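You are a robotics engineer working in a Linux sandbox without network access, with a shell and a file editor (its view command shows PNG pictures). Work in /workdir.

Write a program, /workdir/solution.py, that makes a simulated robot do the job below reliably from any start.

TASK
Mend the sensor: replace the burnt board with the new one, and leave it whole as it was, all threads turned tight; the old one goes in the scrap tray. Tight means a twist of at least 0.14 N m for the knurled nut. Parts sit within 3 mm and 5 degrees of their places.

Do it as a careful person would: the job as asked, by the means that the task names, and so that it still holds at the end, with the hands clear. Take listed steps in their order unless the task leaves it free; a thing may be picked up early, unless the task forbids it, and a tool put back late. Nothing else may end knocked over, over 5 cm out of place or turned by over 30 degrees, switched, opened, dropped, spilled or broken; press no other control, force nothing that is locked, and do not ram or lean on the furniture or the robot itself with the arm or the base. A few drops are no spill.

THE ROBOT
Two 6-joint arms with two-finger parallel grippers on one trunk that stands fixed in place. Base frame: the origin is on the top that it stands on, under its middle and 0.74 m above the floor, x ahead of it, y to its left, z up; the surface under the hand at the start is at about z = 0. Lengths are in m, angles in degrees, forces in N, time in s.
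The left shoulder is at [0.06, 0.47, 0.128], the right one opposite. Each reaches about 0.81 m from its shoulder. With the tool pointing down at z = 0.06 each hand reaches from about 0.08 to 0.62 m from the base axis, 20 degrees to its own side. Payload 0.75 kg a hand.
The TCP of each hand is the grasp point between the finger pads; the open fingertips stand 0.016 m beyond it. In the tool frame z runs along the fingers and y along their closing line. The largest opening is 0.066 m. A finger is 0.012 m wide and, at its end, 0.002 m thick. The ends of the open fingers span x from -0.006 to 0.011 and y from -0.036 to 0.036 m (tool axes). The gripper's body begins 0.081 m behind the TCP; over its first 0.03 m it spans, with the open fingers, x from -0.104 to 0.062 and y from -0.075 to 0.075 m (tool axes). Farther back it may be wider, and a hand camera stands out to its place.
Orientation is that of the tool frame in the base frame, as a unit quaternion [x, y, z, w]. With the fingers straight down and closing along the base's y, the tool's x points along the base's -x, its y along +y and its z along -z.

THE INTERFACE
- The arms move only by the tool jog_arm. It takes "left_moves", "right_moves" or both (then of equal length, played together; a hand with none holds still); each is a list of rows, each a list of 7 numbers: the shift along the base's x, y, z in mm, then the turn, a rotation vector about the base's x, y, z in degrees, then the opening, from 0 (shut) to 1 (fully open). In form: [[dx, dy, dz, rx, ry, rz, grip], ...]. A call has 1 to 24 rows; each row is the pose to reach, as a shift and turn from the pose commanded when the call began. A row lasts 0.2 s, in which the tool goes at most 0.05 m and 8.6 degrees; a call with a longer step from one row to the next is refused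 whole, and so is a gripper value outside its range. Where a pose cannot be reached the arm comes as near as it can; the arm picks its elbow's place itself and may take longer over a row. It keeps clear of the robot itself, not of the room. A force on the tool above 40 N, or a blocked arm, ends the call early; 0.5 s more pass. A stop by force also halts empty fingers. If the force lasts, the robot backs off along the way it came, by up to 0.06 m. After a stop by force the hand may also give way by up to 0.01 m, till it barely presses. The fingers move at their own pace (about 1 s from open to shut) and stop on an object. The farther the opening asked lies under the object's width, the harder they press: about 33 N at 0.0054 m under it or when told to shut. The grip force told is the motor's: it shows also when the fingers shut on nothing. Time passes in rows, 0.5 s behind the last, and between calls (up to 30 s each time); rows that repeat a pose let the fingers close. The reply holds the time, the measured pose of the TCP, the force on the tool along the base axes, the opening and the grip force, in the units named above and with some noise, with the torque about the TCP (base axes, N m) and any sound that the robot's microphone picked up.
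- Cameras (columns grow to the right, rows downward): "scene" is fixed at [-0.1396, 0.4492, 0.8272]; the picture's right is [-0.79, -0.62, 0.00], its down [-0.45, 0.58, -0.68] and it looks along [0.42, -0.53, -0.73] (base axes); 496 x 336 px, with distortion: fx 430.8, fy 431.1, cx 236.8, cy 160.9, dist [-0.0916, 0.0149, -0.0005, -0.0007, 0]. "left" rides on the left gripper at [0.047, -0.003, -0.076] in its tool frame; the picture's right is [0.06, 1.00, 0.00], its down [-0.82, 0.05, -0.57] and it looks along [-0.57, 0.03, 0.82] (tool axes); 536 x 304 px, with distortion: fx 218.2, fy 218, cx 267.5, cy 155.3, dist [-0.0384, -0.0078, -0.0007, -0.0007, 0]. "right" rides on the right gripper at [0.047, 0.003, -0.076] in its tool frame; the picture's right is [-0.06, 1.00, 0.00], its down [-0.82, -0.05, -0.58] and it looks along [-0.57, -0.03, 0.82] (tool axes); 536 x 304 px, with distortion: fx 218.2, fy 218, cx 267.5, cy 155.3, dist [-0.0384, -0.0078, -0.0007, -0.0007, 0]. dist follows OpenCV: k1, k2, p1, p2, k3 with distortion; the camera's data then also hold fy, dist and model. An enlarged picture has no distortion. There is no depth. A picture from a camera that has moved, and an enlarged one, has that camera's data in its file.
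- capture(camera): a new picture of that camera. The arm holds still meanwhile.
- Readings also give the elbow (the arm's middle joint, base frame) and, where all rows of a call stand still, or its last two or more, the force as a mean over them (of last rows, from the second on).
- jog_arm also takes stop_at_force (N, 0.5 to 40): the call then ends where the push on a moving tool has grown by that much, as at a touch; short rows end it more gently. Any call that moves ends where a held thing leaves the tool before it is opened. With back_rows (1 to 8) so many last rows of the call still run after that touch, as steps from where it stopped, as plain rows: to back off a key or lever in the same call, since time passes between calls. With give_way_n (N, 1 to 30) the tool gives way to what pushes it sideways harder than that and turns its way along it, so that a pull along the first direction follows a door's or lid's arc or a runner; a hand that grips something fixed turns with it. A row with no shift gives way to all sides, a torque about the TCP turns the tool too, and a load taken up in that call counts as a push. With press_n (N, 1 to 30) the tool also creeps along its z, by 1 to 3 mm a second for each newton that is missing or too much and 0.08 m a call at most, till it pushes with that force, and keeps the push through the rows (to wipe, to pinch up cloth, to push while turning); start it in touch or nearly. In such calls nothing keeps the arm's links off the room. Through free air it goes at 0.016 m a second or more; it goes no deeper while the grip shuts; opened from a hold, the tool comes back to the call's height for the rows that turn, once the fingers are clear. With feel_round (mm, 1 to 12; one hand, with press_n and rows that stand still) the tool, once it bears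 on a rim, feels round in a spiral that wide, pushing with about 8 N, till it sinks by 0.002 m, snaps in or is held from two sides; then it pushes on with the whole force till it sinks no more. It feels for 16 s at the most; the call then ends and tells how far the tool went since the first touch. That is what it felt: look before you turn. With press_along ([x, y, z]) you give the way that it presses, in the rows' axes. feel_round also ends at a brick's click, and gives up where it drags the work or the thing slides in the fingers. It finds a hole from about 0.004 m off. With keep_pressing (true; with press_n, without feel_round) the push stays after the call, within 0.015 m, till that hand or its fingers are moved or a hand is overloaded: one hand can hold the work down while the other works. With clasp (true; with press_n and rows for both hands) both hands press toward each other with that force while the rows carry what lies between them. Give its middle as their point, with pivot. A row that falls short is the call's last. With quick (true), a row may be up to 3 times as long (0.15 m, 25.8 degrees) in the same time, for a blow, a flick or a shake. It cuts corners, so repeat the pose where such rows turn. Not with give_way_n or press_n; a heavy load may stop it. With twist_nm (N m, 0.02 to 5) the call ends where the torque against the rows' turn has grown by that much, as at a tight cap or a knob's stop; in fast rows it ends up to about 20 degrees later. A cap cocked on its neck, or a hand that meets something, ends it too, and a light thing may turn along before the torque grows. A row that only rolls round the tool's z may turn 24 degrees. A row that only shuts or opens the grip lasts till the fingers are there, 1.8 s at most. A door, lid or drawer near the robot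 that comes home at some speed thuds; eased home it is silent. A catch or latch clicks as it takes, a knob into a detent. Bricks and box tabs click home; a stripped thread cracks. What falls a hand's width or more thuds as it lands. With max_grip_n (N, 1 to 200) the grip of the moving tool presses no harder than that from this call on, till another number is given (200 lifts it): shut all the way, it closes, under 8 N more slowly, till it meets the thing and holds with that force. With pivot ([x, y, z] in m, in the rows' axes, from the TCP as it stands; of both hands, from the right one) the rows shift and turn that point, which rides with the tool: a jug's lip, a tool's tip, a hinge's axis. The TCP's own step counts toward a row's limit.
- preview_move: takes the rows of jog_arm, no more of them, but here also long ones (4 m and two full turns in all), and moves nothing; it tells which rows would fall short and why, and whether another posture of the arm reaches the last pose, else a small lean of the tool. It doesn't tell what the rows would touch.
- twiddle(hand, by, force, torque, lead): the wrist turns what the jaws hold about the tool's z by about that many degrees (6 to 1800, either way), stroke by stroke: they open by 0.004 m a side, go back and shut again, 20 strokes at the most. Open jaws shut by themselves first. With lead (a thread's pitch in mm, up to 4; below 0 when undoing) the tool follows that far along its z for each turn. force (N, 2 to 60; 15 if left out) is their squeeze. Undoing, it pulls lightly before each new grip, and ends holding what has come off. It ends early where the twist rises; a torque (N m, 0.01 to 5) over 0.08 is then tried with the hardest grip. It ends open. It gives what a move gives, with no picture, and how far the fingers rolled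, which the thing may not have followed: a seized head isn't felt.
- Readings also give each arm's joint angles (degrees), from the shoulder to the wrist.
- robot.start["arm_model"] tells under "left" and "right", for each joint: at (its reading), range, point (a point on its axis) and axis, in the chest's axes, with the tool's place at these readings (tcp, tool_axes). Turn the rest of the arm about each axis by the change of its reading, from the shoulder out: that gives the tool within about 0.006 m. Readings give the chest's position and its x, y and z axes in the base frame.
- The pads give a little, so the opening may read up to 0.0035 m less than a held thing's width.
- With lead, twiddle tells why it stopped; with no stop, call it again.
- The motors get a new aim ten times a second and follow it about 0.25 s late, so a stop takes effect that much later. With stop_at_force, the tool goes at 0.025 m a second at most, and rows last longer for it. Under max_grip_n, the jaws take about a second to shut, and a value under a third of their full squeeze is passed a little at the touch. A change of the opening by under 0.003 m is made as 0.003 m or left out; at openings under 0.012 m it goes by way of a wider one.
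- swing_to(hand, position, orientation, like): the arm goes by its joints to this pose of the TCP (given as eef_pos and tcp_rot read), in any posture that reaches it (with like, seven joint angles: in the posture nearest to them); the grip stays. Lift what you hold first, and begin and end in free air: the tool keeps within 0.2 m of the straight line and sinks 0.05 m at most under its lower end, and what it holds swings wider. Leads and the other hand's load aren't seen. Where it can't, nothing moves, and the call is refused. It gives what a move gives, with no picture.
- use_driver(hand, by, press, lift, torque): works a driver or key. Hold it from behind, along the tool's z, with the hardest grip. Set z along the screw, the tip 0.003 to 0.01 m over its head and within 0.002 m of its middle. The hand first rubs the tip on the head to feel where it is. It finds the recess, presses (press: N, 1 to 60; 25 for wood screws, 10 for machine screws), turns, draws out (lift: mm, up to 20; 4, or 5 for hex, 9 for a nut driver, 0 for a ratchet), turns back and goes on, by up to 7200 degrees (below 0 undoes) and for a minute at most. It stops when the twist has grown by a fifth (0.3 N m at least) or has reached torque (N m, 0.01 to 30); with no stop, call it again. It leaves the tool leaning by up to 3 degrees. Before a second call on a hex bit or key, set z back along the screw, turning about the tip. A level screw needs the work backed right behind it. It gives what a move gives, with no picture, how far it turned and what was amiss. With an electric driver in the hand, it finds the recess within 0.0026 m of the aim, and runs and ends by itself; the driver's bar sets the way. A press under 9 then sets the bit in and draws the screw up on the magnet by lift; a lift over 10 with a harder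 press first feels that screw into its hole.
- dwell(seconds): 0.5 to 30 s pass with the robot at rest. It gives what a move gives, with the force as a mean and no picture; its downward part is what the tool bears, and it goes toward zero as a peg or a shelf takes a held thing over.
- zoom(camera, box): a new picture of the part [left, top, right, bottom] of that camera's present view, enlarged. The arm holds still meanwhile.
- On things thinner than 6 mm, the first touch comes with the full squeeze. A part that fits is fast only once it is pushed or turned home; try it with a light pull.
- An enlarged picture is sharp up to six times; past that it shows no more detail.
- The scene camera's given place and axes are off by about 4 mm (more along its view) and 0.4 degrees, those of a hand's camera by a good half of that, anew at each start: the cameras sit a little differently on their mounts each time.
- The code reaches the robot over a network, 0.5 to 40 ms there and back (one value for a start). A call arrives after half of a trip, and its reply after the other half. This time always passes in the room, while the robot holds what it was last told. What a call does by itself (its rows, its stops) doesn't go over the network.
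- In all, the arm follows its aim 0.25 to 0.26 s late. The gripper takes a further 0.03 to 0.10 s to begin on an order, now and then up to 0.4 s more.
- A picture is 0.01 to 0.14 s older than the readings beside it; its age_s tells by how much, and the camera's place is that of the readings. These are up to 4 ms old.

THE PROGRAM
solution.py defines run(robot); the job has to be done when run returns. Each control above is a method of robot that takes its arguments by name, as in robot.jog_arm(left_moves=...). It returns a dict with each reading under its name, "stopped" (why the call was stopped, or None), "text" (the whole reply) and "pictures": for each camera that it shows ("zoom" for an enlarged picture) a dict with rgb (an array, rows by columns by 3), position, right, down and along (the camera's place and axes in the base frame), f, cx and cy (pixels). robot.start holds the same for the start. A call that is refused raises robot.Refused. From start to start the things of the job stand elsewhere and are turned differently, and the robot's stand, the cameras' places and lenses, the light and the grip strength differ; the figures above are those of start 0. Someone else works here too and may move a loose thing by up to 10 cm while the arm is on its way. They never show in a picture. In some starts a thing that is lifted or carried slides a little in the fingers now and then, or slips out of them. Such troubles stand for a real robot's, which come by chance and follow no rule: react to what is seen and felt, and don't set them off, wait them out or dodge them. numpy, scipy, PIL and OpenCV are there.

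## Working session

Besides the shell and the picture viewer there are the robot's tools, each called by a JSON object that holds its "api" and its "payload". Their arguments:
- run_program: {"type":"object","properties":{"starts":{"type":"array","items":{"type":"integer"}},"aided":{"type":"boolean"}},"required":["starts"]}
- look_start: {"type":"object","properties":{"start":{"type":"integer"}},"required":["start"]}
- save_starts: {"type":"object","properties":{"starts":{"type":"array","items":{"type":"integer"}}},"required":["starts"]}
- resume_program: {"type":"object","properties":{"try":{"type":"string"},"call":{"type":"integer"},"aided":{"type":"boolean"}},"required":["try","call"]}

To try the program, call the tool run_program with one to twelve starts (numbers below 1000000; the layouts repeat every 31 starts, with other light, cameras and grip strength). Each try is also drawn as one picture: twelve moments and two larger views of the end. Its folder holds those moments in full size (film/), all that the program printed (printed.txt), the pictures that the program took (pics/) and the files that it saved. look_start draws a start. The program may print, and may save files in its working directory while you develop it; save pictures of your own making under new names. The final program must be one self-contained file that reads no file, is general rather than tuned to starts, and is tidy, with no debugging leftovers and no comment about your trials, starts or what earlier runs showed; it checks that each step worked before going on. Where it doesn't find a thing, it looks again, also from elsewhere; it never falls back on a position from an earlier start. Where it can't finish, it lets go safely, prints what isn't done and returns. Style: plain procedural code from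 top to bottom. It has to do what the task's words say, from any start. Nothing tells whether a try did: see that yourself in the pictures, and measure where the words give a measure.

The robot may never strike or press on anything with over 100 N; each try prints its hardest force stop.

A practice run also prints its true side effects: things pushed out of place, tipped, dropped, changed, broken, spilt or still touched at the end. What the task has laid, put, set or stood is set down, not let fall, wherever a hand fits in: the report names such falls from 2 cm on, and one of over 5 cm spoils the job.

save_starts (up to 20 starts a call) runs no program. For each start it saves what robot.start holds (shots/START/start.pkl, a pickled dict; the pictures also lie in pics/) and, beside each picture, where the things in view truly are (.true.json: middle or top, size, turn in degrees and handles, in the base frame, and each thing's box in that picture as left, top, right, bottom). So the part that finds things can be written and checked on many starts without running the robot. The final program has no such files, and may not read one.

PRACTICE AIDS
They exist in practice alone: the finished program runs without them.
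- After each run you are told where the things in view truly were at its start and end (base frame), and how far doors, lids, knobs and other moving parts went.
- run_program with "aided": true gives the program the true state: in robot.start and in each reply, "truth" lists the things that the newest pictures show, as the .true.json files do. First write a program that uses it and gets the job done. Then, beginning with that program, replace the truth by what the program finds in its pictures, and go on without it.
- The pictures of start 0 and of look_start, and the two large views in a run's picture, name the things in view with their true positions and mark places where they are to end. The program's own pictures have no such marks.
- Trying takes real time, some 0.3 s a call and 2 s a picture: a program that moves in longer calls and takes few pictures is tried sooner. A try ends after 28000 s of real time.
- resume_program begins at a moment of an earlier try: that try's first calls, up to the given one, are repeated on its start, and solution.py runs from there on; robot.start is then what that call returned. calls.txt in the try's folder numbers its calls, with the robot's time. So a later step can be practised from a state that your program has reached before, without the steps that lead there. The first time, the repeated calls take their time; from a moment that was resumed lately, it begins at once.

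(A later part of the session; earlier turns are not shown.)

{"api": "run_program", "payload": {"starts": [3101,3104,3106,3107,3111,3114,3115,3118,3121,3124,3127,3129], "aided": false}}

```text
start 3101: the program ran to its end; ended at 1145 s after 1018 calls; force stops 0; side effects: none; picture: runs/057_start3101/film.png
truly, at the start (base frame, m): sensor base middle [0.231, 0.063, 0.041], turned -71.0 degrees; board middle [0.298, 0.328, 0.008], turned -87.0 degrees; lamp frame middle [0.231, 0.063, 0.036], turned -71.0 degrees; acrylic window middle [0.231, 0.063, 0.047], turned -71.0 degrees; gel carrier middle [0.231, 0.063, 0.06], turned -71.0 degrees; sensor bezel middle [0.231, 0.063, 0.063], turned -71.0 degrees; knurled nut middle [0.218, 0.099, 0.073], turned -71.0 degrees; knurled nut middle [0.243, 0.027, 0.073], turned -71.0 degrees; burnt board middle [0.231, 0.063, 0.028], turned -71.0 degrees; scrap top [0.286, -0.178, 0.004], turned -111.0 degrees; scrap tray middle [0.286, -0.178, 0.013], turned -111.0 degrees; touch sensor leaflet middle [0.563, -0.038, 0.133], turned -81.0 degrees; backdrop cloth middle [0.324, 0.508, 0.02], its own corners [[0.223, 0.583, 0.005], [0.269, 0.487, 0.001], [0.374, 0.417, 0.001], [0.364, 0.628, 0.001]], 28% lying open
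truly, at the end (base frame, m): sensor base middle [0.23, 0.065, 0.041], turned -70.0 degrees; board middle [0.23, 0.065, 0.027], turned -70.0 degrees; lamp frame middle [0.231, 0.064, 0.036], turned -70.0 degrees; acrylic window middle [0.23, 0.065, 0.047], turned -70.0 degrees; gel carrier middle [0.229, 0.064, 0.06], turned -70.0 degrees; sensor bezel middle [0.229, 0.064, 0.063], turned -70.0 degrees; knurled nut middle [0.217, 0.1, 0.073], turned -133.0 degrees; knurled nut middle [0.243, 0.029, 0.073], turned -144.0 degrees; burnt board middle [0.287, -0.176, 0.012], turned -111.0 degrees; scrap top [0.287, -0.177, 0.004], turned -111.0 degrees; backdrop cloth middle [0.324, 0.508, 0.02], its own corners [[0.223, 0.583, 0.005], [0.269, 0.487, 0.001], [0.374, 0.417, 0.001], [0.364, 0.628, 0.001]], 28% lying open; scrap tray middle [0.287, -0.177, 0.013], turned -111.0 degrees
Trying again: the fingers did not get the gel carrier
The sensor is mended, both nuts are tight and the burnt board is in the scrap tray.

start 3104: the program ran to its end; ended at 812 s after 692 calls; force stops 2, the hardest at 60 N; side effects: none; picture: runs/057_start3104/film.png
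truly, at the start (base frame, m): sensor base middle [0.154, 0.017, 0.041], turned -131.0 degrees; board middle [0.32, 0.257, 0.008], turned -103.0 degrees; lamp frame middle [0.154, 0.017, 0.036], turned -131.0 degrees; acrylic window middle [0.154, 0.017, 0.047], turned -131.0 degrees; gel carrier middle [0.154, 0.017, 0.06], turned -131.0 degrees; sensor bezel middle [0.154, 0.017, 0.063], turned -131.0 degrees; knurled nut middle [0.179, 0.046, 0.073], turned -131.0 degrees; knurled nut middle [0.129, -0.012, 0.073], turned -131.0 degrees; burnt board middle [0.154, 0.017, 0.028], turned -131.0 degrees; scrap top [0.333, -0.24, 0.004], turned -101.0 degrees; touch sensor leaflet middle [0.541, 0.124, 0.133], turned -104.0 degrees; scrap tray middle [0.333, -0.24, 0.013], turned -101.0 degrees; backdrop cloth middle [0.324, 0.508, 0.02], its own corners [[0.223, 0.583, 0.005], [0.269, 0.487, 0.001], [0.374, 0.417, 0.001], [0.364, 0.628, 0.001]], 28% lying open
truly, at the end (base frame, m): sensor base middle [0.154, 0.016, 0.041], turned -132.0 degrees; board middle [0.154, 0.017, 0.028], turned -132.0 degrees; lamp frame middle [0.15, -0.353, 0.007], turned -108.0 degrees; acrylic window middle [0.094, -0.216, 0.004], turned -67.0 degrees; gel carrier middle [0.305, -0.058, 0.01], turned -121.0 degrees; sensor bezel middle [0.174, -0.137, 0.004], turned -109.0 degrees; knurled nut middle [0.226, -0.049, 0.007], turned -176.0 degrees; knurled nut middle [0.263, -0.004, 0.007], turned 163.0 degrees; burnt board middle [0.334, -0.241, 0.012], turned -100.0 degrees; scrap top [0.333, -0.24, 0.004], turned -101.0 degrees; backdrop cloth middle [0.324, 0.508, 0.02], its own corners [[0.223, 0.583, 0.005], [0.269, 0.487, 0.001], [0.374, 0.417, 0.001], [0.364, 0.628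, 0.001]], 28% lying open; scrap tray middle [0.333, -0.24, 0.013], turned -101.0 degrees
Trying again: the right arm was stopped on its way
Trying again: a place is out of the right arm's reach
Trying again: a place is out of the right arm's reach
Trying again: a place is out of the right arm's reach
Trying again: a place is out of the right arm's reach
Trying again: a place is out of the right arm's reach
Trying again: a place is out of the right arm's reach
Trying again: a place is out of the right arm's reach
Trying again: the right arm was stopped on its way
Trying again: the right arm was stopped on its way
Stopped: too many mishaps with the lamp frame. Not done: the lamp frame is not on the sensor; the window is not on the sensor; the gel carrier is not on the sensor; the bezel is not on the sensor; the near nut is not on the sensor; the far nut is not on the sensor.

start 3106: the program ran to its end; ended at 1129 s after 1004 calls; force stops 0; side effects: none; picture: runs/057_start3106/film.png
truly, at the start (base frame, m): sensor base middle [0.159, -0.037, 0.041], turned -143.0 degrees; board middle [0.304, 0.295, 0.008], turned -92.0 degrees; lamp frame middle [0.159, -0.037, 0.036], turned -143.0 degrees; acrylic window middle [0.159, -0.037, 0.047], turned -143.0 degrees; gel carrier middle [0.159, -0.037, 0.06], turned -143.0 degrees; sensor bezel middle [0.159, -0.037, 0.063], turned -143.0 degrees; knurled nut middle [0.189, -0.014, 0.073], turned -143.0 degrees; knurled nut middle [0.128, -0.06, 0.073], turned -143.0 degrees; burnt board middle [0.159, -0.037, 0.028], turned -143.0 degrees; scrap top [0.334, -0.193, 0.004], turned -60.0 degrees; scrap tray middle [0.334, -0.193, 0.013], turned -60.0 degrees; touch sensor leaflet middle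 [0.547, 0.061, 0.133], turned -92.0 degrees
truly, at the end (base frame, m): sensor base middle [0.16, -0.039, 0.041], turned -144.0 degrees; board middle [0.159, -0.038, 0.027], turned -144.0 degrees; lamp frame middle [0.16, -0.039, 0.036], turned -144.0 degrees; acrylic window middle [0.16, -0.039, 0.047], turned -144.0 degrees; gel carrier middle [0.161, -0.038, 0.06], turned -144.0 degrees; sensor bezel middle [0.16, -0.038, 0.063], turned -144.0 degrees; knurled nut middle [0.191, -0.017, 0.073], turned 107.0 degrees; knurled nut middle [0.129, -0.061, 0.073], turned 91.0 degrees; burnt board middle [0.337, -0.189, 0.012], turned -59.0 degrees; scrap top [0.336, -0.191, 0.004], turned -59.0 degrees; backdrop cloth middle [0.324, 0.508, 0.02], its own corners [[0.223, 0.583, 0.005], [0.269, 0.487, 0.001], [0.374, 0.417, 0.001], [0.364, 0.628, 0.001]], 28% lying open; scrap tray middle [0.336, -0.191, 0.013], turned -59.0 degrees
The sensor is mended, both nuts are tight and the burnt board is in the scrap tray.

start 3107: the program ran to its end; ended at 1311 s after 1224 calls; force stops 0; side effects: none; picture: runs/057_start3107/film.png
truly, at the start (base frame, m): sensor base middle [0.329, 0.032, 0.041], turned -89.0 degrees; board middle [0.318, 0.279, 0.008], turned -88.0 degrees; lamp frame middle [0.329, 0.032, 0.036], turned -89.0 degrees; acrylic window middle [0.329, 0.032, 0.047], turned -89.0 degrees; gel carrier middle [0.329, 0.032, 0.06], turned -89.0 degrees; sensor bezel middle [0.329, 0.032, 0.063], turned -89.0 degrees; knurled nut middle [0.329, 0.07, 0.073], turned -89.0 degrees; knurled nut middle [0.33, -0.006, 0.073], turned -89.0 degrees; burnt board middle [0.329, 0.032, 0.028], turned -89.0 degrees; scrap top [0.286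, -0.228, 0.004], turned -104.0 degrees; scrap tray middle [0.286, -0.228, 0.013], turned -104.0 degrees; touch sensor leaflet middle [0.557, 0.004, 0.133], turned -76.0 degrees; backdrop cloth middle [0.324, 0.458, 0.02], its own corners [[0.223, 0.533, 0.005], [0.269, 0.437, 0.001], [0.374, 0.367, 0.001], [0.364, 0.578, 0.001]], 28% lying open
truly, at the end (base frame, m): sensor base middle [0.323, 0.032, 0.041], turned -95.0 degrees; board middle [0.322, 0.033, 0.027], turned -95.0 degrees; lamp frame middle [0.323, 0.031, 0.036], turned -95.0 degrees; acrylic window middle [0.322, 0.033, 0.047], turned -95.0 degrees; gel carrier middle [0.323, 0.031, 0.06], turned -95.0 degrees; sensor bezel middle [0.322, 0.031, 0.063], turned -95.0 degrees; knurled nut middle [0.326, 0.07, 0.073], turned 154.0 degrees; knurled nut middle [0.32, -0.006, 0.073], turned 174.0 degrees; burnt board middle [0.286, -0.229, 0.012], turned -104.0 degrees; scrap top [0.286, -0.228, 0.004], turned -104.0 degrees; backdrop cloth middle [0.324, 0.458, 0.02], its own corners [[0.223, 0.533, 0.005], [0.269, 0.437, 0.001], [0.374, 0.367, 0.001], [0.364, 0.578, 0.001]], 28% lying open; scrap tray middle [0.286, -0.228, 0.013], turned -104.0 degrees
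Trying again: the fingers did not get the gel carrier
Trying again: the bezel does not go onto the studs
The sensor is mended, both nuts are tight and the burnt board is in the scrap tray.

start 3111: the program ran to its end; ended at 1184 s after 1078 calls; force stops 0; side effects: none; picture: runs/057_start3111/film.png
truly, at the start (base frame, m): sensor base middle [0.154, -0.038, 0.041], turned -113.0 degrees; board middle [0.305, 0.312, 0.008], turned -89.0 degrees; lamp frame middle [0.154, -0.038, 0.036], turned -113.0 degrees; acrylic window middle [0.154, -0.038, 0.047], turned -113.0 degrees; gel carrier middle [0.154, -0.038, 0.06], turned -113.0 degrees; sensor bezel middle [0.154, -0.038, 0.063], turned -113.0 degrees; knurled nut middle [0.168, -0.002, 0.073], turned -113.0 degrees; knurled nut middle [0.139, -0.073, 0.073], turned -113.0 degrees; burnt board middle [0.154, -0.038, 0.028], turned -113.0 degrees; scrap top [0.288, -0.193, 0.004], turned -90.0 degrees; scrap tray middle [0.288, -0.193, 0.013], turned -90.0 degrees; touch sensor leaflet middle [0.55, 0.076, 0.133], turned -107.0 degrees
truly, at the end (base frame, m): sensor base middle [0.153, -0.038, 0.041], turned -112.0 degrees; board middle [0.153, -0.037, 0.027], turned -112.0 degrees; lamp frame middle [0.153, -0.037, 0.036], turned -112.0 degrees; acrylic window middle [0.153, -0.037, 0.047], turned -112.0 degrees; gel carrier middle [0.153, -0.037, 0.06], turned -112.0 degrees; sensor bezel middle [0.153, -0.037, 0.063], turned -112.0 degrees; knurled nut middle [0.167, -0.003, 0.073], turned 151.0 degrees; knurled nut middle [0.139, -0.073, 0.073], turned 164.0 degrees; burnt board middle [0.292, -0.194, 0.012], turned -92.0 degrees; scrap top [0.291, -0.194,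 0.004], turned -90.0 degrees; backdrop cloth middle [0.324, 0.508, 0.02], its own corners [[0.223, 0.583, 0.005], [0.269, 0.487, 0.001], [0.374, 0.417, 0.001], [0.364, 0.628, 0.001]], 28% lying open; scrap tray middle [0.291, -0.194, 0.013], turned -90.0 degrees
The sensor is mended, both nuts are tight and the burnt board is in the scrap tray.

start 3114: the program ran to its end; ended at 1126 s after 983 calls; force stops 0; side effects: none; picture: runs/057_start3114/film.png
truly, at the start (base frame, m): sensor base middle [0.135, -0.045, 0.041], turned -103.0 degrees; board middle [0.293, 0.282, 0.008], turned -94.0 degrees; lamp frame middle [0.135, -0.045, 0.036], turned -103.0 degrees; acrylic window middle [0.135, -0.045, 0.047], turned -103.0 degrees; gel carrier middle [0.135, -0.045, 0.06], turned -103.0 degrees; sensor bezel middle [0.135, -0.045, 0.063], turned -103.0 degrees; knurled nut middle [0.144, -0.008, 0.073], turned -103.0 degrees; knurled nut middle [0.127, -0.082, 0.073], turned -103.0 degrees; burnt board middle [0.135, -0.045, 0.028], turned -103.0 degrees; scrap top [0.296, -0.206, 0.004], turned -107.0 degrees; touch sensor leaflet middle [0.518, 0.016, 0.133], turned -97.0 degrees; scrap tray middle [0.296, -0.206, 0.013], turned -107.0 degrees
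truly, at the end (base frame, m): sensor base middle [0.135, -0.045, 0.041], turned -103.0 degrees; board middle [0.135, -0.045, 0.027], turned -103.0 degrees; lamp frame middle [0.135, -0.044, 0.036], turned -104.0 degrees; acrylic window middle [0.136, -0.045, 0.047], turned -103.0 degrees; gel carrier middle [0.136, -0.045, 0.06], turned -103.0 degrees; sensor bezel middle [0.136, -0.045, 0.063], turned -103.0 degrees; knurled nut middle [0.144, -0.008, 0.073], turned -144.0 degrees; knurled nut middle [0.127, -0.082, 0.073], turned -169.0 degrees; burnt board middle [0.297, -0.206, 0.012], turned -107.0 degrees; scrap top [0.296, -0.206, 0.004], turned -107.0 degrees; backdrop cloth middle [0.324, 0.508, 0.02], its own corners [[0.223, 0.583, 0.005], [0.269, 0.487, 0.001], [0.374, 0.417, 0.001], [0.364, 0.628, 0.001]], 28% lying open; scrap tray middle [0.296, -0.206, 0.013], turned -107.0 degrees
Trying again: the window slipped from the fingers
Trying again: the far nut does not sit straight in the fingers
The sensor is mended, both nuts are tight and the burnt board is in the scrap tray.

start 3115: the program ran to its end; ended at 1203 s after 1052 calls; force stops 0; side effects: none; picture: runs/057_start3115/film.png
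truly, at the start (base frame, m): sensor base middle [0.296, 0.03, 0.041], turned -59.0 degrees; board middle [0.312, 0.327, 0.008], turned -97.0 degrees; lamp frame middle [0.296, 0.03, 0.036], turned -59.0 degrees; acrylic window middle [0.296, 0.03, 0.047], turned -59.0 degrees; gel carrier middle [0.296, 0.03, 0.06], turned -59.0 degrees; sensor bezel middle [0.296, 0.03, 0.063], turned -59.0 degrees; knurled nut middle [0.276, 0.062, 0.073], turned -59.0 degrees; knurled nut middle [0.315, -0.003, 0.073], turned -59.0 degrees; burnt board middle [0.296, 0.03, 0.028], turned -59.0 degrees; scrap top [0.303, -0.148, 0.004], turned -82.0 degrees; scrap tray middle [0.303, -0.148, 0.013], turned -82.0 degrees; touch sensor leaflet middle [0.539, 0.007, 0.133], turned -105.0 degrees; backdrop cloth middle [0.324, 0.508, 0.02], its own corners [[0.223, 0.583, 0.005], [0.269, 0.487, 0.001], [0.374, 0.417, 0.001], [0.364, 0.628, 0.001]], 28% lying open
truly, at the end (base frame, m): sensor base middle [0.289, 0.035, 0.041], turned -60.0 degrees; board middle [0.289, 0.036, 0.027], turned -60.0 degrees; lamp frame middle [0.289, 0.036, 0.036], turned -60.0 degrees; acrylic window middle [0.289, 0.035, 0.047], turned -60.0 degrees; gel carrier middle [0.288, 0.035, 0.06], turned -60.0 degrees; sensor bezel middle [0.289, 0.036, 0.063], turned -60.0 degrees; knurled nut middle [0.27, 0.068, 0.073], turned -126.0 degrees; knurled nut middle [0.308, 0.003, 0.073], turned -126.0 degrees; burnt board middle [0.302, -0.147, 0.012], turned -83.0 degrees; scrap top [0.303, -0.148, 0.004], turned -82.0 degrees; backdrop cloth middle [0.324, 0.508, 0.02], its own corners [[0.223, 0.583, 0.005], [0.269, 0.487, 0.001], [0.374, 0.417, 0.001], [0.364, 0.628, 0.001]], 28% lying open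; scrap tray middle [0.303, -0.148, 0.013], turned -82.0 degrees
Trying again: the fingers did not get the gel carrier
The sensor is mended, both nuts are tight and the burnt board is in the scrap tray.

start 3118: the program ran to its end; ended at 1298 s after 1137 calls; force stops 0; side effects: none; picture: runs/057_start3118/film.png
truly, at the start (base frame, m): sensor base middle [0.175, -0.043, 0.041], turned -134.0 degrees; board middle [0.332, 0.199, 0.008], turned -97.0 degrees; lamp frame middle [0.175, -0.043, 0.036], turned -134.0 degrees; acrylic window middle [0.175, -0.043, 0.047], turned -134.0 degrees; gel carrier middle [0.175, -0.043, 0.06], turned -134.0 degrees; sensor bezel middle [0.175, -0.043, 0.063], turned -134.0 degrees; knurled nut middle [0.201, -0.016, 0.073], turned -134.0 degrees; knurled nut middle [0.149, -0.071, 0.073], turned -134.0 degrees; burnt board middle [0.175, -0.043, 0.028], turned -134.0 degrees; scrap top [0.274, -0.241, 0.004], turned -80.0 degrees; touch sensor leaflet middle [0.563, -0.004, 0.133], turned -105.0 degrees; scrap tray middle [0.274, -0.241, 0.013], turned -80.0 degrees
truly, at the end (base frame, m): sensor base middle [0.177, -0.046, 0.041], turned -135.0 degrees; board middle [0.177, -0.045, 0.027], turned -135.0 degrees; lamp frame middle [0.178, -0.046, 0.036], turned -135.0 degrees; acrylic window middle [0.177, -0.046, 0.047], turned -135.0 degrees; gel carrier middle [0.177, -0.045, 0.06], turned -135.0 degrees; sensor bezel middle [0.177, -0.045, 0.063], turned -135.0 degrees; knurled nut middle [0.204, -0.019, 0.073], turned 127.0 degrees; knurled nut middle [0.15, -0.072, 0.073], turned 125.0 degrees; burnt board middle [0.278, -0.239, 0.012], turned -80.0 degrees; scrap top [0.279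, -0.24, 0.004], turned -80.0 degrees; backdrop cloth middle [0.324, 0.458, 0.02], its own corners [[0.223, 0.533, 0.005], [0.269, 0.437, 0.001], [0.374, 0.367, 0.001], [0.364, 0.578, 0.001]], 28% lying open; scrap tray middle [0.279, -0.24, 0.013], turned -80.0 degrees
Trying again: the new board does not go onto the studs
The sensor is mended, both nuts are tight and the burnt board is in the scrap tray.

start 3121: the program ran to its end; ended at 1260 s after 1055 calls; force stops 0; side effects: none; picture: runs/057_start3121/film.png
truly, at the start (base frame, m): sensor base middle [0.181, 0.034, 0.041], turned -140.0 degrees; board middle [0.333, 0.323, 0.008], turned -88.0 degrees; lamp frame middle [0.181, 0.034, 0.036], turned -140.0 degrees; acrylic window middle [0.181, 0.034, 0.047], turned -140.0 degrees; gel carrier middle [0.181, 0.034, 0.06], turned -140.0 degrees; sensor bezel middle [0.181, 0.034, 0.063], turned -140.0 degrees; knurled nut middle [0.21, 0.058, 0.073], turned -140.0 degrees; knurled nut middle [0.152, 0.009, 0.073], turned -140.0 degrees; burnt board middle [0.181, 0.034, 0.028], turned -140.0 degrees; scrap top [0.301, -0.14, 0.004], turned -93.0 degrees; scrap tray middle [0.301, -0.14, 0.013], turned -93.0 degrees; touch sensor leaflet middle [0.545, -0.027, 0.133], turned -76.0 degrees; backdrop cloth middle [0.324, 0.508, 0.02], its own corners [[0.223, 0.583, 0.005], [0.269, 0.487, 0.001], [0.374, 0.417, 0.001], [0.364, 0.628, 0.001]], 28% lying open
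truly, at the end (base frame, m): sensor base middle [0.18, 0.036, 0.041], turned -139.0 degrees; board middle [0.18, 0.037, 0.027], turned -139.0 degrees; lamp frame middle [0.18, 0.036, 0.036], turned -139.0 degrees; acrylic window middle [0.18, 0.036, 0.047], turned -139.0 degrees; gel carrier middle [0.18, 0.036, 0.06], turned -139.0 degrees; sensor bezel middle [0.18, 0.037, 0.063], turned -139.0 degrees; knurled nut middle [0.209, 0.062, 0.073], turned 110.0 degrees; knurled nut middle [0.151, 0.011, 0.073], turned 103.0 degrees; burnt board middle [0.301, -0.141, 0.012], turned -93.0 degrees; scrap top [0.301, -0.14, 0.004], turned -93.0 degrees; backdrop cloth middle [0.324, 0.508, 0.02], its own corners [[0.223, 0.583, 0.005], [0.269, 0.487, 0.001], [0.374, 0.417, 0.001], [0.364, 0.628, 0.001]], 28% lying open; scrap tray middle [0.301, -0.14, 0.013], turned -93.0 degrees
Trying again: the far nut does not sit straight in the fingers
The sensor is mended, both nuts are tight and the burnt board is in the scrap tray.

start 3124: the program ran to its end; ended at 956 s after 660 calls; force stops 0; side effects: none; picture: runs/057_start3124/film.png
truly, at the start (base frame, m): sensor base middle [0.16, 0.079, 0.041], turned -118.0 degrees; board middle [0.287, 0.242, 0.008], turned -99.0 degrees; lamp frame middle [0.16, 0.079, 0.036], turned -118.0 degrees; acrylic window middle [0.16, 0.079, 0.047], turned -118.0 degrees; gel carrier middle [0.16, 0.079, 0.06], turned -118.0 degrees; sensor bezel middle [0.16, 0.079, 0.063], turned -118.0 degrees; knurled nut middle [0.178, 0.113, 0.073], turned -118.0 degrees; knurled nut middle [0.142, 0.046, 0.073], turned -118.0 degrees; burnt board middle [0.16, 0.079, 0.028], turned -118.0 degrees; scrap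 top [0.319, -0.107, 0.004], turned -81.0 degrees; scrap tray middle [0.319, -0.107, 0.013], turned -81.0 degrees; touch sensor leaflet middle [0.552, 0.149, 0.133], turned -88.0 degrees; backdrop cloth middle [0.324, 0.508, 0.02], its own corners [[0.223, 0.583, 0.005], [0.269, 0.487, 0.001], [0.374, 0.417, 0.001], [0.364, 0.628, 0.001]], 28% lying open
truly, at the end (base frame, m): sensor base middle [0.16, 0.079, 0.041], turned -118.0 degrees; board middle [0.287, 0.242, 0.008], turned -99.0 degrees; lamp frame middle [0.16, 0.079, 0.036], turned -118.0 degrees; acrylic window middle [0.16, 0.079, 0.047], turned -118.0 degrees; gel carrier middle [0.16, 0.079, 0.061], turned -118.0 degrees; sensor bezel middle [0.16, 0.082, 0.086], turned -118.0 degrees; knurled nut middle [0.099, 0.181, 0.007], turned -154.0 degrees; knurled nut middle [0.281, 0.096, 0.007], turned -150.0 degrees; burnt board middle [0.16, 0.079, 0.028], turned -118.0 degrees; scrap top [0.319, -0.107, 0.004], turned -81.0 degrees; backdrop cloth middle [0.324, 0.508, 0.02], its own corners [[0.223, 0.583, 0.005], [0.269, 0.487, 0.001], [0.374, 0.417, 0.001], [0.364, 0.628, 0.001]], 28% lying open
Trying again: the bezel slipped from the fingers
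Trying again: the sensor is not where it was
Trying again: the sensor is not where it was
Trying again: the sensor is not where it was
Trying again: the sensor is not where it was
Trying again: the sensor is not where it was
Trying again: the sensor is not where it was
Trying again: the sensor is not where it was
Trying again: the sensor is not where it was
Trying again: the sensor is not where it was
Stopped: too many mishaps with the bezel. Not done: the new board is not on the sensor; the bezel is not on the sensor; the near nut is not on the sensor; the far nut is not on the sensor; the burnt board is not in the scrap tray.

start 3127: the program ran to its end; ended at 1270 s after 1124 calls; force stops 0; side effects: none; picture: runs/057_start3127/film.png
truly, at the start (base frame, m): sensor base middle [0.221, -0.011, 0.041], turned -112.0 degrees; board middle [0.314, 0.306, 0.008], turned -86.0 degrees; lamp frame middle [0.221, -0.011, 0.036], turned -112.0 degrees; acrylic window middle [0.221, -0.011, 0.047], turned -112.0 degrees; gel carrier middle [0.221, -0.011, 0.06], turned -112.0 degrees; sensor bezel middle [0.221, -0.011, 0.063], turned -112.0 degrees; knurled nut middle [0.235, 0.025, 0.073], turned -112.0 degrees; knurled nut middle [0.207, -0.046, 0.073], turned -112.0 degrees; burnt board middle [0.221, -0.011, 0.028], turned -112.0 degrees; scrap top [0.309, -0.195, 0.004], turned -68.0 degrees; scrap tray middle [0.309, -0.195, 0.013], turned -68.0 degrees; touch sensor leaflet middle [0.525, -0.021, 0.133], turned -87.0 degrees
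truly, at the end (base frame, m): sensor base middle [0.221, -0.011, 0.041], turned -111.0 degrees; board middle [0.221, -0.01, 0.027], turned -111.0 degrees; lamp frame middle [0.22, -0.01, 0.036], turned -111.0 degrees; acrylic window middle [0.22, -0.01, 0.047], turned -111.0 degrees; gel carrier middle [0.221, -0.01, 0.06], turned -111.0 degrees; sensor bezel middle [0.221, -0.01, 0.063], turned -111.0 degrees; knurled nut middle [0.235, 0.025, 0.073], turned -175.0 degrees; knurled nut middle [0.207, -0.046, 0.073], turned -175.0 degrees; burnt board middle [0.315, -0.186, 0.012], turned -71.0 degrees; scrap top [0.315, -0.186, 0.004], turned -71.0 degrees; backdrop cloth middle [0.324, 0.508, 0.02], its own corners [[0.223, 0.583, 0.005], [0.269, 0.487, 0.001], [0.374, 0.417, 0.001], [0.364, 0.628, 0.001]], 28% lying open; scrap tray middle [0.315, -0.186, 0.013], turned -71.0 degrees
Trying again: the bezel slipped from the fingers
Trying again: the fingers met something on their way down
Trying again: the fingers met something on their way down
Trying again: the fingers did not get the gel carrier
The sensor is mended, both nuts are tight and the burnt board is in the scrap tray.

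start 3129: the program ran to its end; ended at 1057 s after 935 calls; force stops 0; side effects: none; picture: runs/057_start3129/film.png
truly, at the start (base frame, m): sensor base middle [0.221, 0.038, 0.041], turned -93.0 degrees; board middle [0.309, 0.316, 0.008], turned -85.0 degrees; lamp frame middle [0.221, 0.038, 0.036], turned -93.0 degrees; acrylic window middle [0.221, 0.038, 0.047], turned -93.0 degrees; gel carrier middle [0.221, 0.038, 0.06], turned -93.0 degrees; sensor bezel middle [0.221, 0.038, 0.063], turned -93.0 degrees; knurled nut middle [0.224, 0.075, 0.073], turned -93.0 degrees; knurled nut middle [0.219, 0.0, 0.073], turned -93.0 degrees; burnt board middle [0.221, 0.038, 0.028], turned -93.0 degrees; scrap top [0.331, -0.131, 0.004], turned -107.0 degrees; scrap tray middle [0.331, -0.131, 0.013], turned -107.0 degrees; touch sensor leaflet middle [0.549, 0.121, 0.133], turned -85.0 degrees; backdrop cloth middle [0.324, 0.508, 0.02], its own corners [[0.223, 0.583, 0.005], [0.269, 0.487, 0.001], [0.374, 0.417, 0.001], [0.364, 0.628, 0.001]], 28% lying open
truly, at the end (base frame, m): sensor base middle [0.22, 0.038, 0.041], turned -93.0 degrees; board middle [0.22, 0.038, 0.027], turned -93.0 degrees; lamp frame middle [0.22, 0.039, 0.036], turned -93.0 degrees; acrylic window middle [0.22, 0.039, 0.047], turned -93.0 degrees; gel carrier middle [0.22, 0.039, 0.06], turned -93.0 degrees; sensor bezel middle [0.221, 0.038, 0.063], turned -93.0 degrees; knurled nut middle [0.223, 0.076, 0.073], turned -172.0 degrees; knurled nut middle [0.218, 0.0, 0.073], turned 157.0 degrees; burnt board middle [0.33, -0.13, 0.012], turned -107.0 degrees; scrap top [0.331, -0.131, 0.004], turned -107.0 degrees; backdrop cloth middle [0.324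, 0.508, 0.02], its own corners [[0.223, 0.583, 0.005], [0.269, 0.487, 0.001], [0.374, 0.417, 0.001], [0.364, 0.628, 0.001]], 28% lying open; scrap tray middle [0.331, -0.131, 0.013], turned -107.0 degrees
The sensor is mended, both nuts are tight and the burnt board is in the scrap tray.
```

View /workdir/runs/057_start3104/film.png

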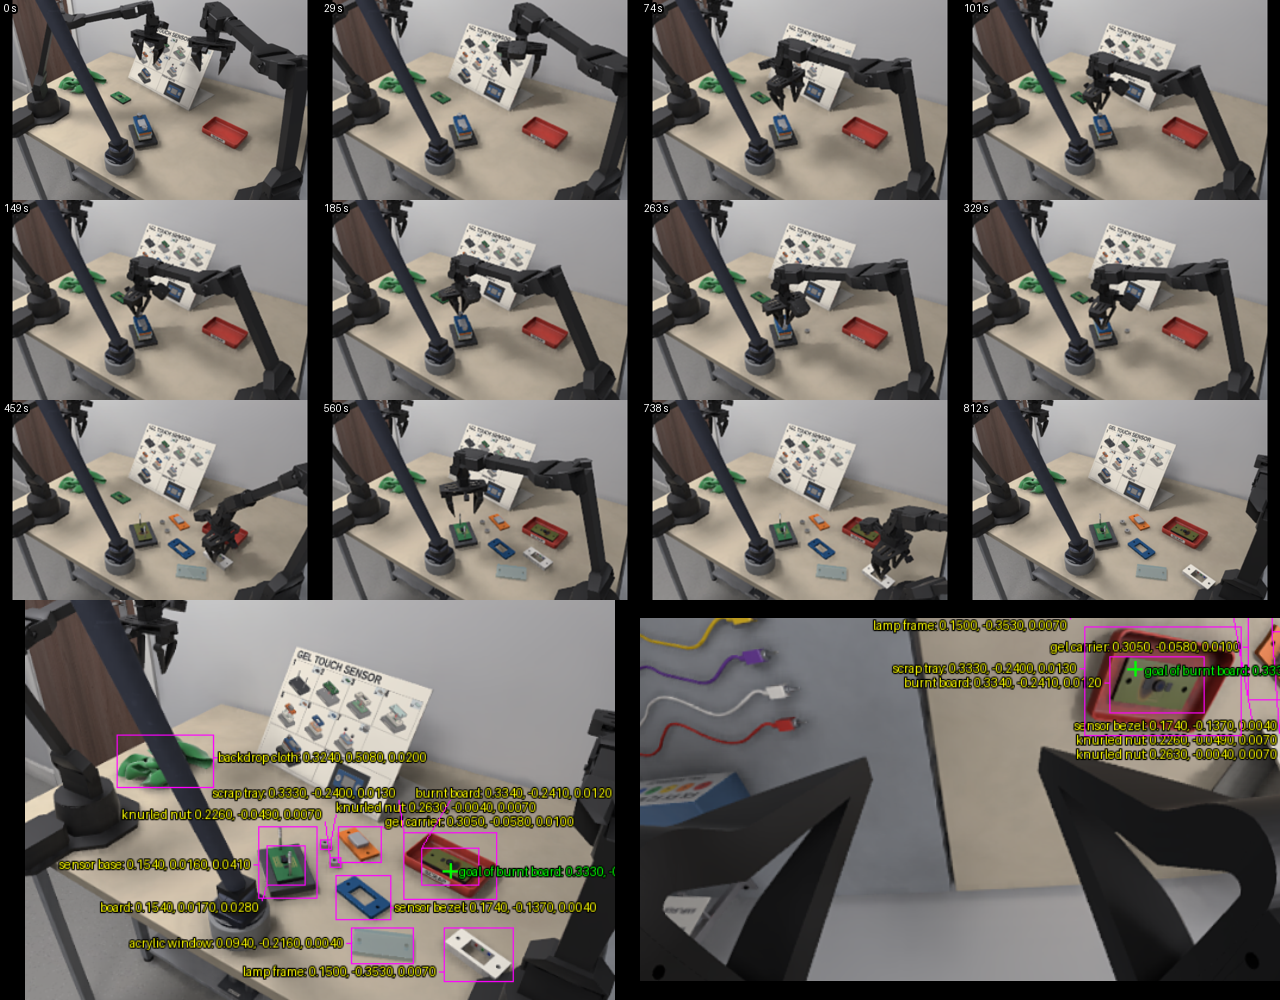

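View /workdir/runs/057_start3124/film.png

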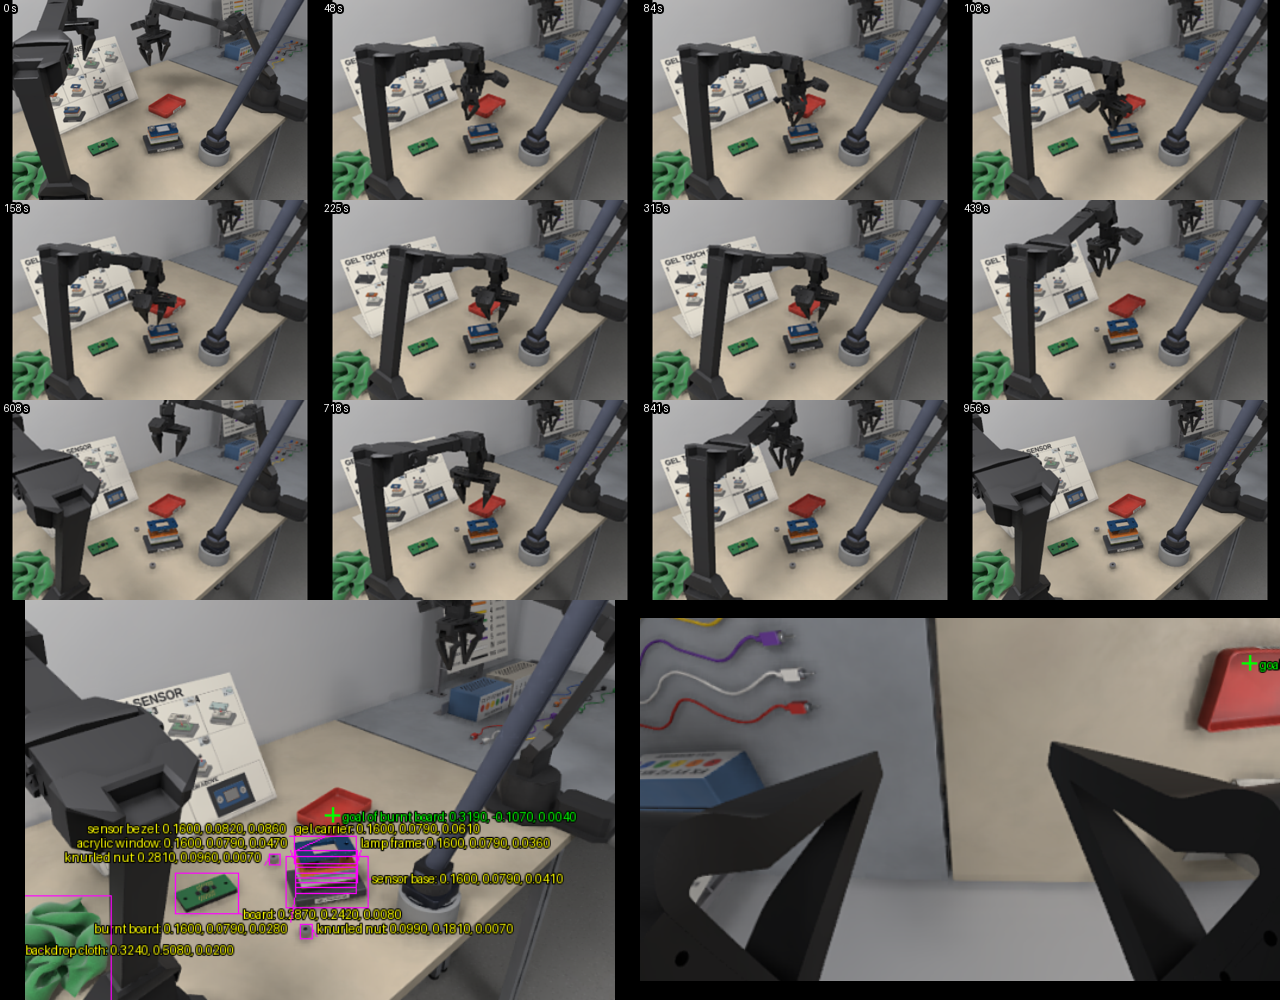

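```bash
cd /workdir; ls runs/057_start3104 runs/057_start3104/film; grep -n -i stop runs/057_start3104/calls.txt | cut -c1-250 | head; tail -n 75 runs/057_start3104/calls.txt | cut -c1-200; cat dev.py log.py mkx.sh
```

```text
runs/057_start3104:
calls.txt
film
film.png
pics
printed.txt
solution.py

runs/057_start3104/film:
00_0s.png
01_29s.png
02_74s.png
03_101s.png
04_149s.png
05_185s.png
06_263s.png
07_329s.png
08_452s.png
09_560s.png
10_738s.png
11_812s.png
618 727.9 s jog_arm
619 730.8 s jog_arm
620 730.9 s zoom
621 732.0 s jog_arm
622 732.1 s zoom
623 732.2 s zoom
624 733.1 s jog_arm
625 736.3 s jog_arm
626 736.3 s zoom
627 737.6 s jog_arm
628 737.6 s zoom
629 738.4 s jog_arm
630 739.4 s jog_arm
631 741.6 s jog_arm
632 744.5 s jog_arm
633 744.5 s zoom
634 745.8 s jog_arm
635 745.8 s zoom
636 746.0 s zoom
637 746.9 s jog_arm
638 750.1 s jog_arm
639 750.1 s zoom
640 751.5 s jog_arm
641 751.5 s zoom
642 752.5 s jog_arm
643 753.6 s jog_arm
644 754.8 s jog_arm
645 755.5 s jog_arm
646 757.1 s jog_arm
647 757.8 s jog_arm
648 759.1 s jog_arm
649 760.5 s jog_arm
650 761.6 s jog_arm
651 761.6 s zoom
652 767.3 s jog_arm
653 769.4 s jog_arm
654 770.1 s jog_arm
655 771.2 s jog_arm
656 772.8 s jog_arm
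657 773.9 s jog_arm
658 775.0 s jog_arm
659 775.0 s zoom
660 776.4 s jog_arm
661 776.4 s zoom
662 777.7 s jog_arm
663 778.4 s jog_arm
664 779.2 s jog_arm
665 779.9 s jog_arm
666 780.8 s jog_arm
667 783.4 s jog_arm
668 786.3 s jog_arm
669 786.3 s zoom
670 787.3 s jog_arm
671 787.3 s zoom
672 787.5 s zoom
673 788.3 s jog_arm
674 791.5 s jog_arm
675 791.5 s zoom
676 793.2 s jog_arm
677 794.0 s jog_arm
678 795.0 s jog_arm
679 796.3 s jog_arm
680 799.4 s jog_arm
681 799.4 s zoom
682 800.4 s jog_arm
683 800.5 s zoom
684 800.6 s zoom
685 801.7 s jog_arm
686 804.8 s jog_arm
687 804.9 s zoom
688 806.0 s jog_arm
689 806.7 s jog_arm
690 807.6 s jog_arm
691 808.9 s jog_arm
692 812.3 s jog_arm


import pickle,time
np.set_printoptions(precision=2,suppress=True,linewidth=220)
class Rec:
    def __init__(s,r):
        s.r=r;s.start=r.start;s.Refused=r.Refused;s.n=0;s.t=0;s.f=open('rec.pkl','wb');s.truth=r.start.get('truth');s.dump('start',{},r.start)
    def dump(s,name,kw,rep):
        if isinstance(rep,dict):
            rep=dict(rep);rep['pictures']={k:dict(v,rgb=cv2.imencode('.png',v['rgb'])[1]) for k,v in rep.get('pictures',{}).items()}
        pickle.dump((name,kw,rep),s.f);s.f.flush()
    def __getattr__(s,name):
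        def call(**kw):
            s.n+=1
            try: rep=getattr(s.r,name)(**kw)
            except s.Refused as e:
                s.dump(name,kw,str(e));raise
            s.dump(name,kw,rep)
            if rep.get('truth'): s.truth=rep['truth']
            s.t=rep.get('time_s',s.t)
            return rep
        return call
def show(arm,tag='',goal=None):
    T=tool(arm);r=arm['reply'];h=arm['side']
    print('[%d]'%arm['robot'].n,tag,'t%.0f'%r['time_s'],T[:3,3].round(1) if goal is None else gap(goal,T).round(1),'sl',slack(arm).round(1),'F',arm['force'].round(),'Tz',r[h+'_torque'][2],'w%.1f'%arm['width'],r[h+'_gripper_force'],r['stopped'] or '')
def extra(arm):
    print('   ',[l for l in arm['reply']['text'].split('\n') if not l.startswith(('left','right','chest','time_s'))])
def truth(robot,*names):
    print('    true',*[(t['name'].split()[-1],[round(1000*c) for c in t['centre']],t['yaw'],t['tilt']) for t in robot.truth if t['name'] in names])
def keep(name,*things):
    pickle.dump([{k:v for k,v in t.items() if k!='robot'} if isinstance(t,dict) else t for t in things],open(name+'.pkl','wb'))
def restore(robot,path):
    things=pickle.load(open('/workdir/runs/'+path+'.pkl','rb'))
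    for t in things:
        if isinstance(t,dict) and 'side' in t: t['robot']=robot
    return things

LOG=open('log.txt','w');JOB={}
def log(*a):
    r=JOB.get('robot');print('[%d %.0f]'%(r.n,r.t) if r else '',*a,file=LOG,flush=True)
def f1(v): return '('+' '.join('%.1f'%x for x in v)+')'
TN={'sensor':'sensor base','new board':'board','window':'acrylic window','bezel':'sensor bezel','near nut':'knurled nut','far nut':'knurled nut'}
def tru(name):
    return [(round(1000*t['centre'][0]),round(1000*t['centre'][1]),round(1000*t['foot_top_z'][0]),t['yaw'],t['tilt']) for t in (JOB['robot'].truth or []) if t['name']==TN.get(name,name)]
def wrapf(name,after=None,before=None):
    f=globals()[name]
    def g(*a,**k):
        if before: before(*a,**k)
        r=f(*a,**k)
        if after: after(r,*a,**k)
        return r
    globals()[name]=g
def st(arm): return 'F%s Tz%.2f w%.1f %s'%(f1(arm['force']),arm['reply'][arm['side']+'_torque'][2],arm['width'],(arm['reply']['stopped'] or '')[:90])
QUIET=[0,0];PROBE=False
def rec_after(r,picture,guess,thing,spread):
    if not QUIET[0] and not QUIET[1]: log('   rec %.2f n%d'%(r['score'],r['points']),f1(gap(np.eye(4),inv(guess)@r['pose'])),'tilt %.1f'%tilt_of(r['pose']))
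wrapf('fit',rec_after)
wrapf('watch_nut',lambda r,job,arm,name:log(' watch',name,r is not None,'%.1f'%job['on'].get(name,0),f1([*job['places']['sensor'][:3,3],yaw_of(job['places']['sensor'])]),tru('sensor'),[t[2] for t in tru(name)]))
wrapf('glance',lambda r,job,arm,name:log(' glanced',name))
wrapf('pull_off',lambda r,job,arm,name:log(' pulled',r))
def q_on(*a,**k): QUIET[0]=1
def q_off(r,*a,**k):
    QUIET[0]=0
    if r: log('   cand',[('%.2f'%s,f1(P[:2,3])) for s,P in r])
wrapf('candidates',q_off,q_on)
wrapf('locate',lambda r,job,arm,name,**k:log(' located',arm['side'],name,f1([*r[:3,3],yaw_of(r)]),tru(name),{n:round(z,1) for n,z in job['on'].items() if 'nut' in n} if name=='sensor' else '',len(job['on'])))
def go_after(r,arm,goal,step=35,opening=None,free=True,**k):
    e=gap(goal,tool(arm))
    if not free or r or norm(e[:3])>6: log('  go z%.0f'%(goal[2,3]-TIP),f1(e),st(arm))
wrapf('go',go_after)
wrapf('settle',lambda r,arm,goal,*a,**k:log('  settle',r,f1(gap(goal,tool(arm)))) if (len(a)<4 or a[3]>0) else None)
wrapf('roll',lambda r,arm,angle,opening,*a,**k:log('  roll %d'%angle,'wr%.0f sl%.1f'%(wrist(arm),slack(arm)[5]),f1(tool(arm)[:3,3]),st(arm)) if opening==0 or r else None)
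wrapf('shut_on',lambda r,arm,name:log('  shut',name,f1(tool(arm)[:3,3]),st(arm)))
wrapf('measure_grasp',lambda r,arm:log('  grasp',r,f1(gap(np.eye(4),DOWN@arm['held']['grasp'])),tru(arm['held']['name']),tru('sensor')))
wrapf('free_spot',lambda r,job,arms,name,**k:log(' spot',name,f1([*r[:2,3],yaw_of(r)])))
wrapf('learn_arm',lambda r,job,arm,name:log(' learned',arm['side'],name,f1(arm['offset']),f1(job['places'][name][:3,3]),tru(name)))
wrapf('find_mount',lambda r,arm:log(' mount',r))
_persist=persist;SKIP=[0]
def persist(job,step,name,*d):
    JOB.update(job);k=JOB.get('k',0);JOB['k']=k+1
    if k<SKIP[0] or ONLY and k not in ONLY: return
    log('STEP',k,step.__name__,name,*d)
    arms=[{a:v for a,v in arm.items() if a!='robot'} for arm in job['arms']]
    pickle.dump((k,dict(job,robot=None,arms=arms,arm=[a is job['arm'] for a in job['arms']].index(True))),open('job%d_%d.pkl'%(k,job['robot'].n),'wb'))
    _persist(job,step,name,*d)
_print=print
def print(*a,**k):
    if 'file' not in k: log('PRINT',*a)
    _print(*a,**k)
_run=run
def run(robot):
    robot=Rec(robot)
    if RESUME:
        k,job=pickle.load(open('/workdir/runs/'+RESUME,'rb'));job['robot']=robot
        for a in job['arms']: a['robot']=robot;a.setdefault('surveys',1)
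        job['arm']=job['arms'][job['arm']];job.setdefault('misses',0);job.setdefault('form',{});job.setdefault('fallen',None);globals()['new_job']=lambda r:job;SKIP[0]=k
    _run(robot);log('END')
wrapf('swing_down',lambda r,arm,d:log('  swing %.1f'%d,f1(tool(arm)[:3,3]),st(arm)),lambda arm,d:log('  from',f1(tool(arm)[:3,3])))
wrapf('confirm_askew',lambda r,job,arm,name,P:log(' askew',name,r and f1([*r[0][:3,3],*turn_of(inv(levelled(r[0]))@r[0])[:2]]),tru(name)))

wrapf('draw_clear',lambda r,job,arm,name,P:log(' drew',name,f1(P[:3,3]),f1(job['places'][name][:3,3])))
wrapf('come_down',None,lambda arm,goal,opening:log('  down',f1(goal[:3,3]),'open %.0f'%opening))
wrapf('seated',lambda r,job,arm,name:log(' seated',name,r,'%.1f'%job['on'].get(name,0)))
_mend=mend
def mend(job):
    try: _mend(job)
    except Exception:
        import traceback;log(traceback.format_exc());raise

def bf_on(picture,guesses,forms,spread): QUIET[1]=len(forms)>2
def bf_off(r,picture,guesses,forms,spread):
    if QUIET[1]: QUIET[1]=0;log('   nutfit',r['form']['tipped'],end='') if 0 else log('   rec %.2f n%d'%(r['score'],r['points']),f1(r['pose'][:3,3]-guesses[0][:3,3]),'yaw %.0f'%yaw_of(r['pose']),'tipped',r['form']['tipped'])
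wrapf('best_fit',bf_off,bf_on)
wrapf('turn_over',lambda r,job,arm,name,P:log(' turned over',name))
wrapf('stud_depth',lambda r,job,arm,name:log('  depth %.1f'%r))
#!/bin/bash
cd /workdir; (cat src/*.py dev.py; echo "RESUME=${2:-None};ONLY=None"; cat log.py $1) > solution.py; python3 -m py_compile solution.py && echo ok
```

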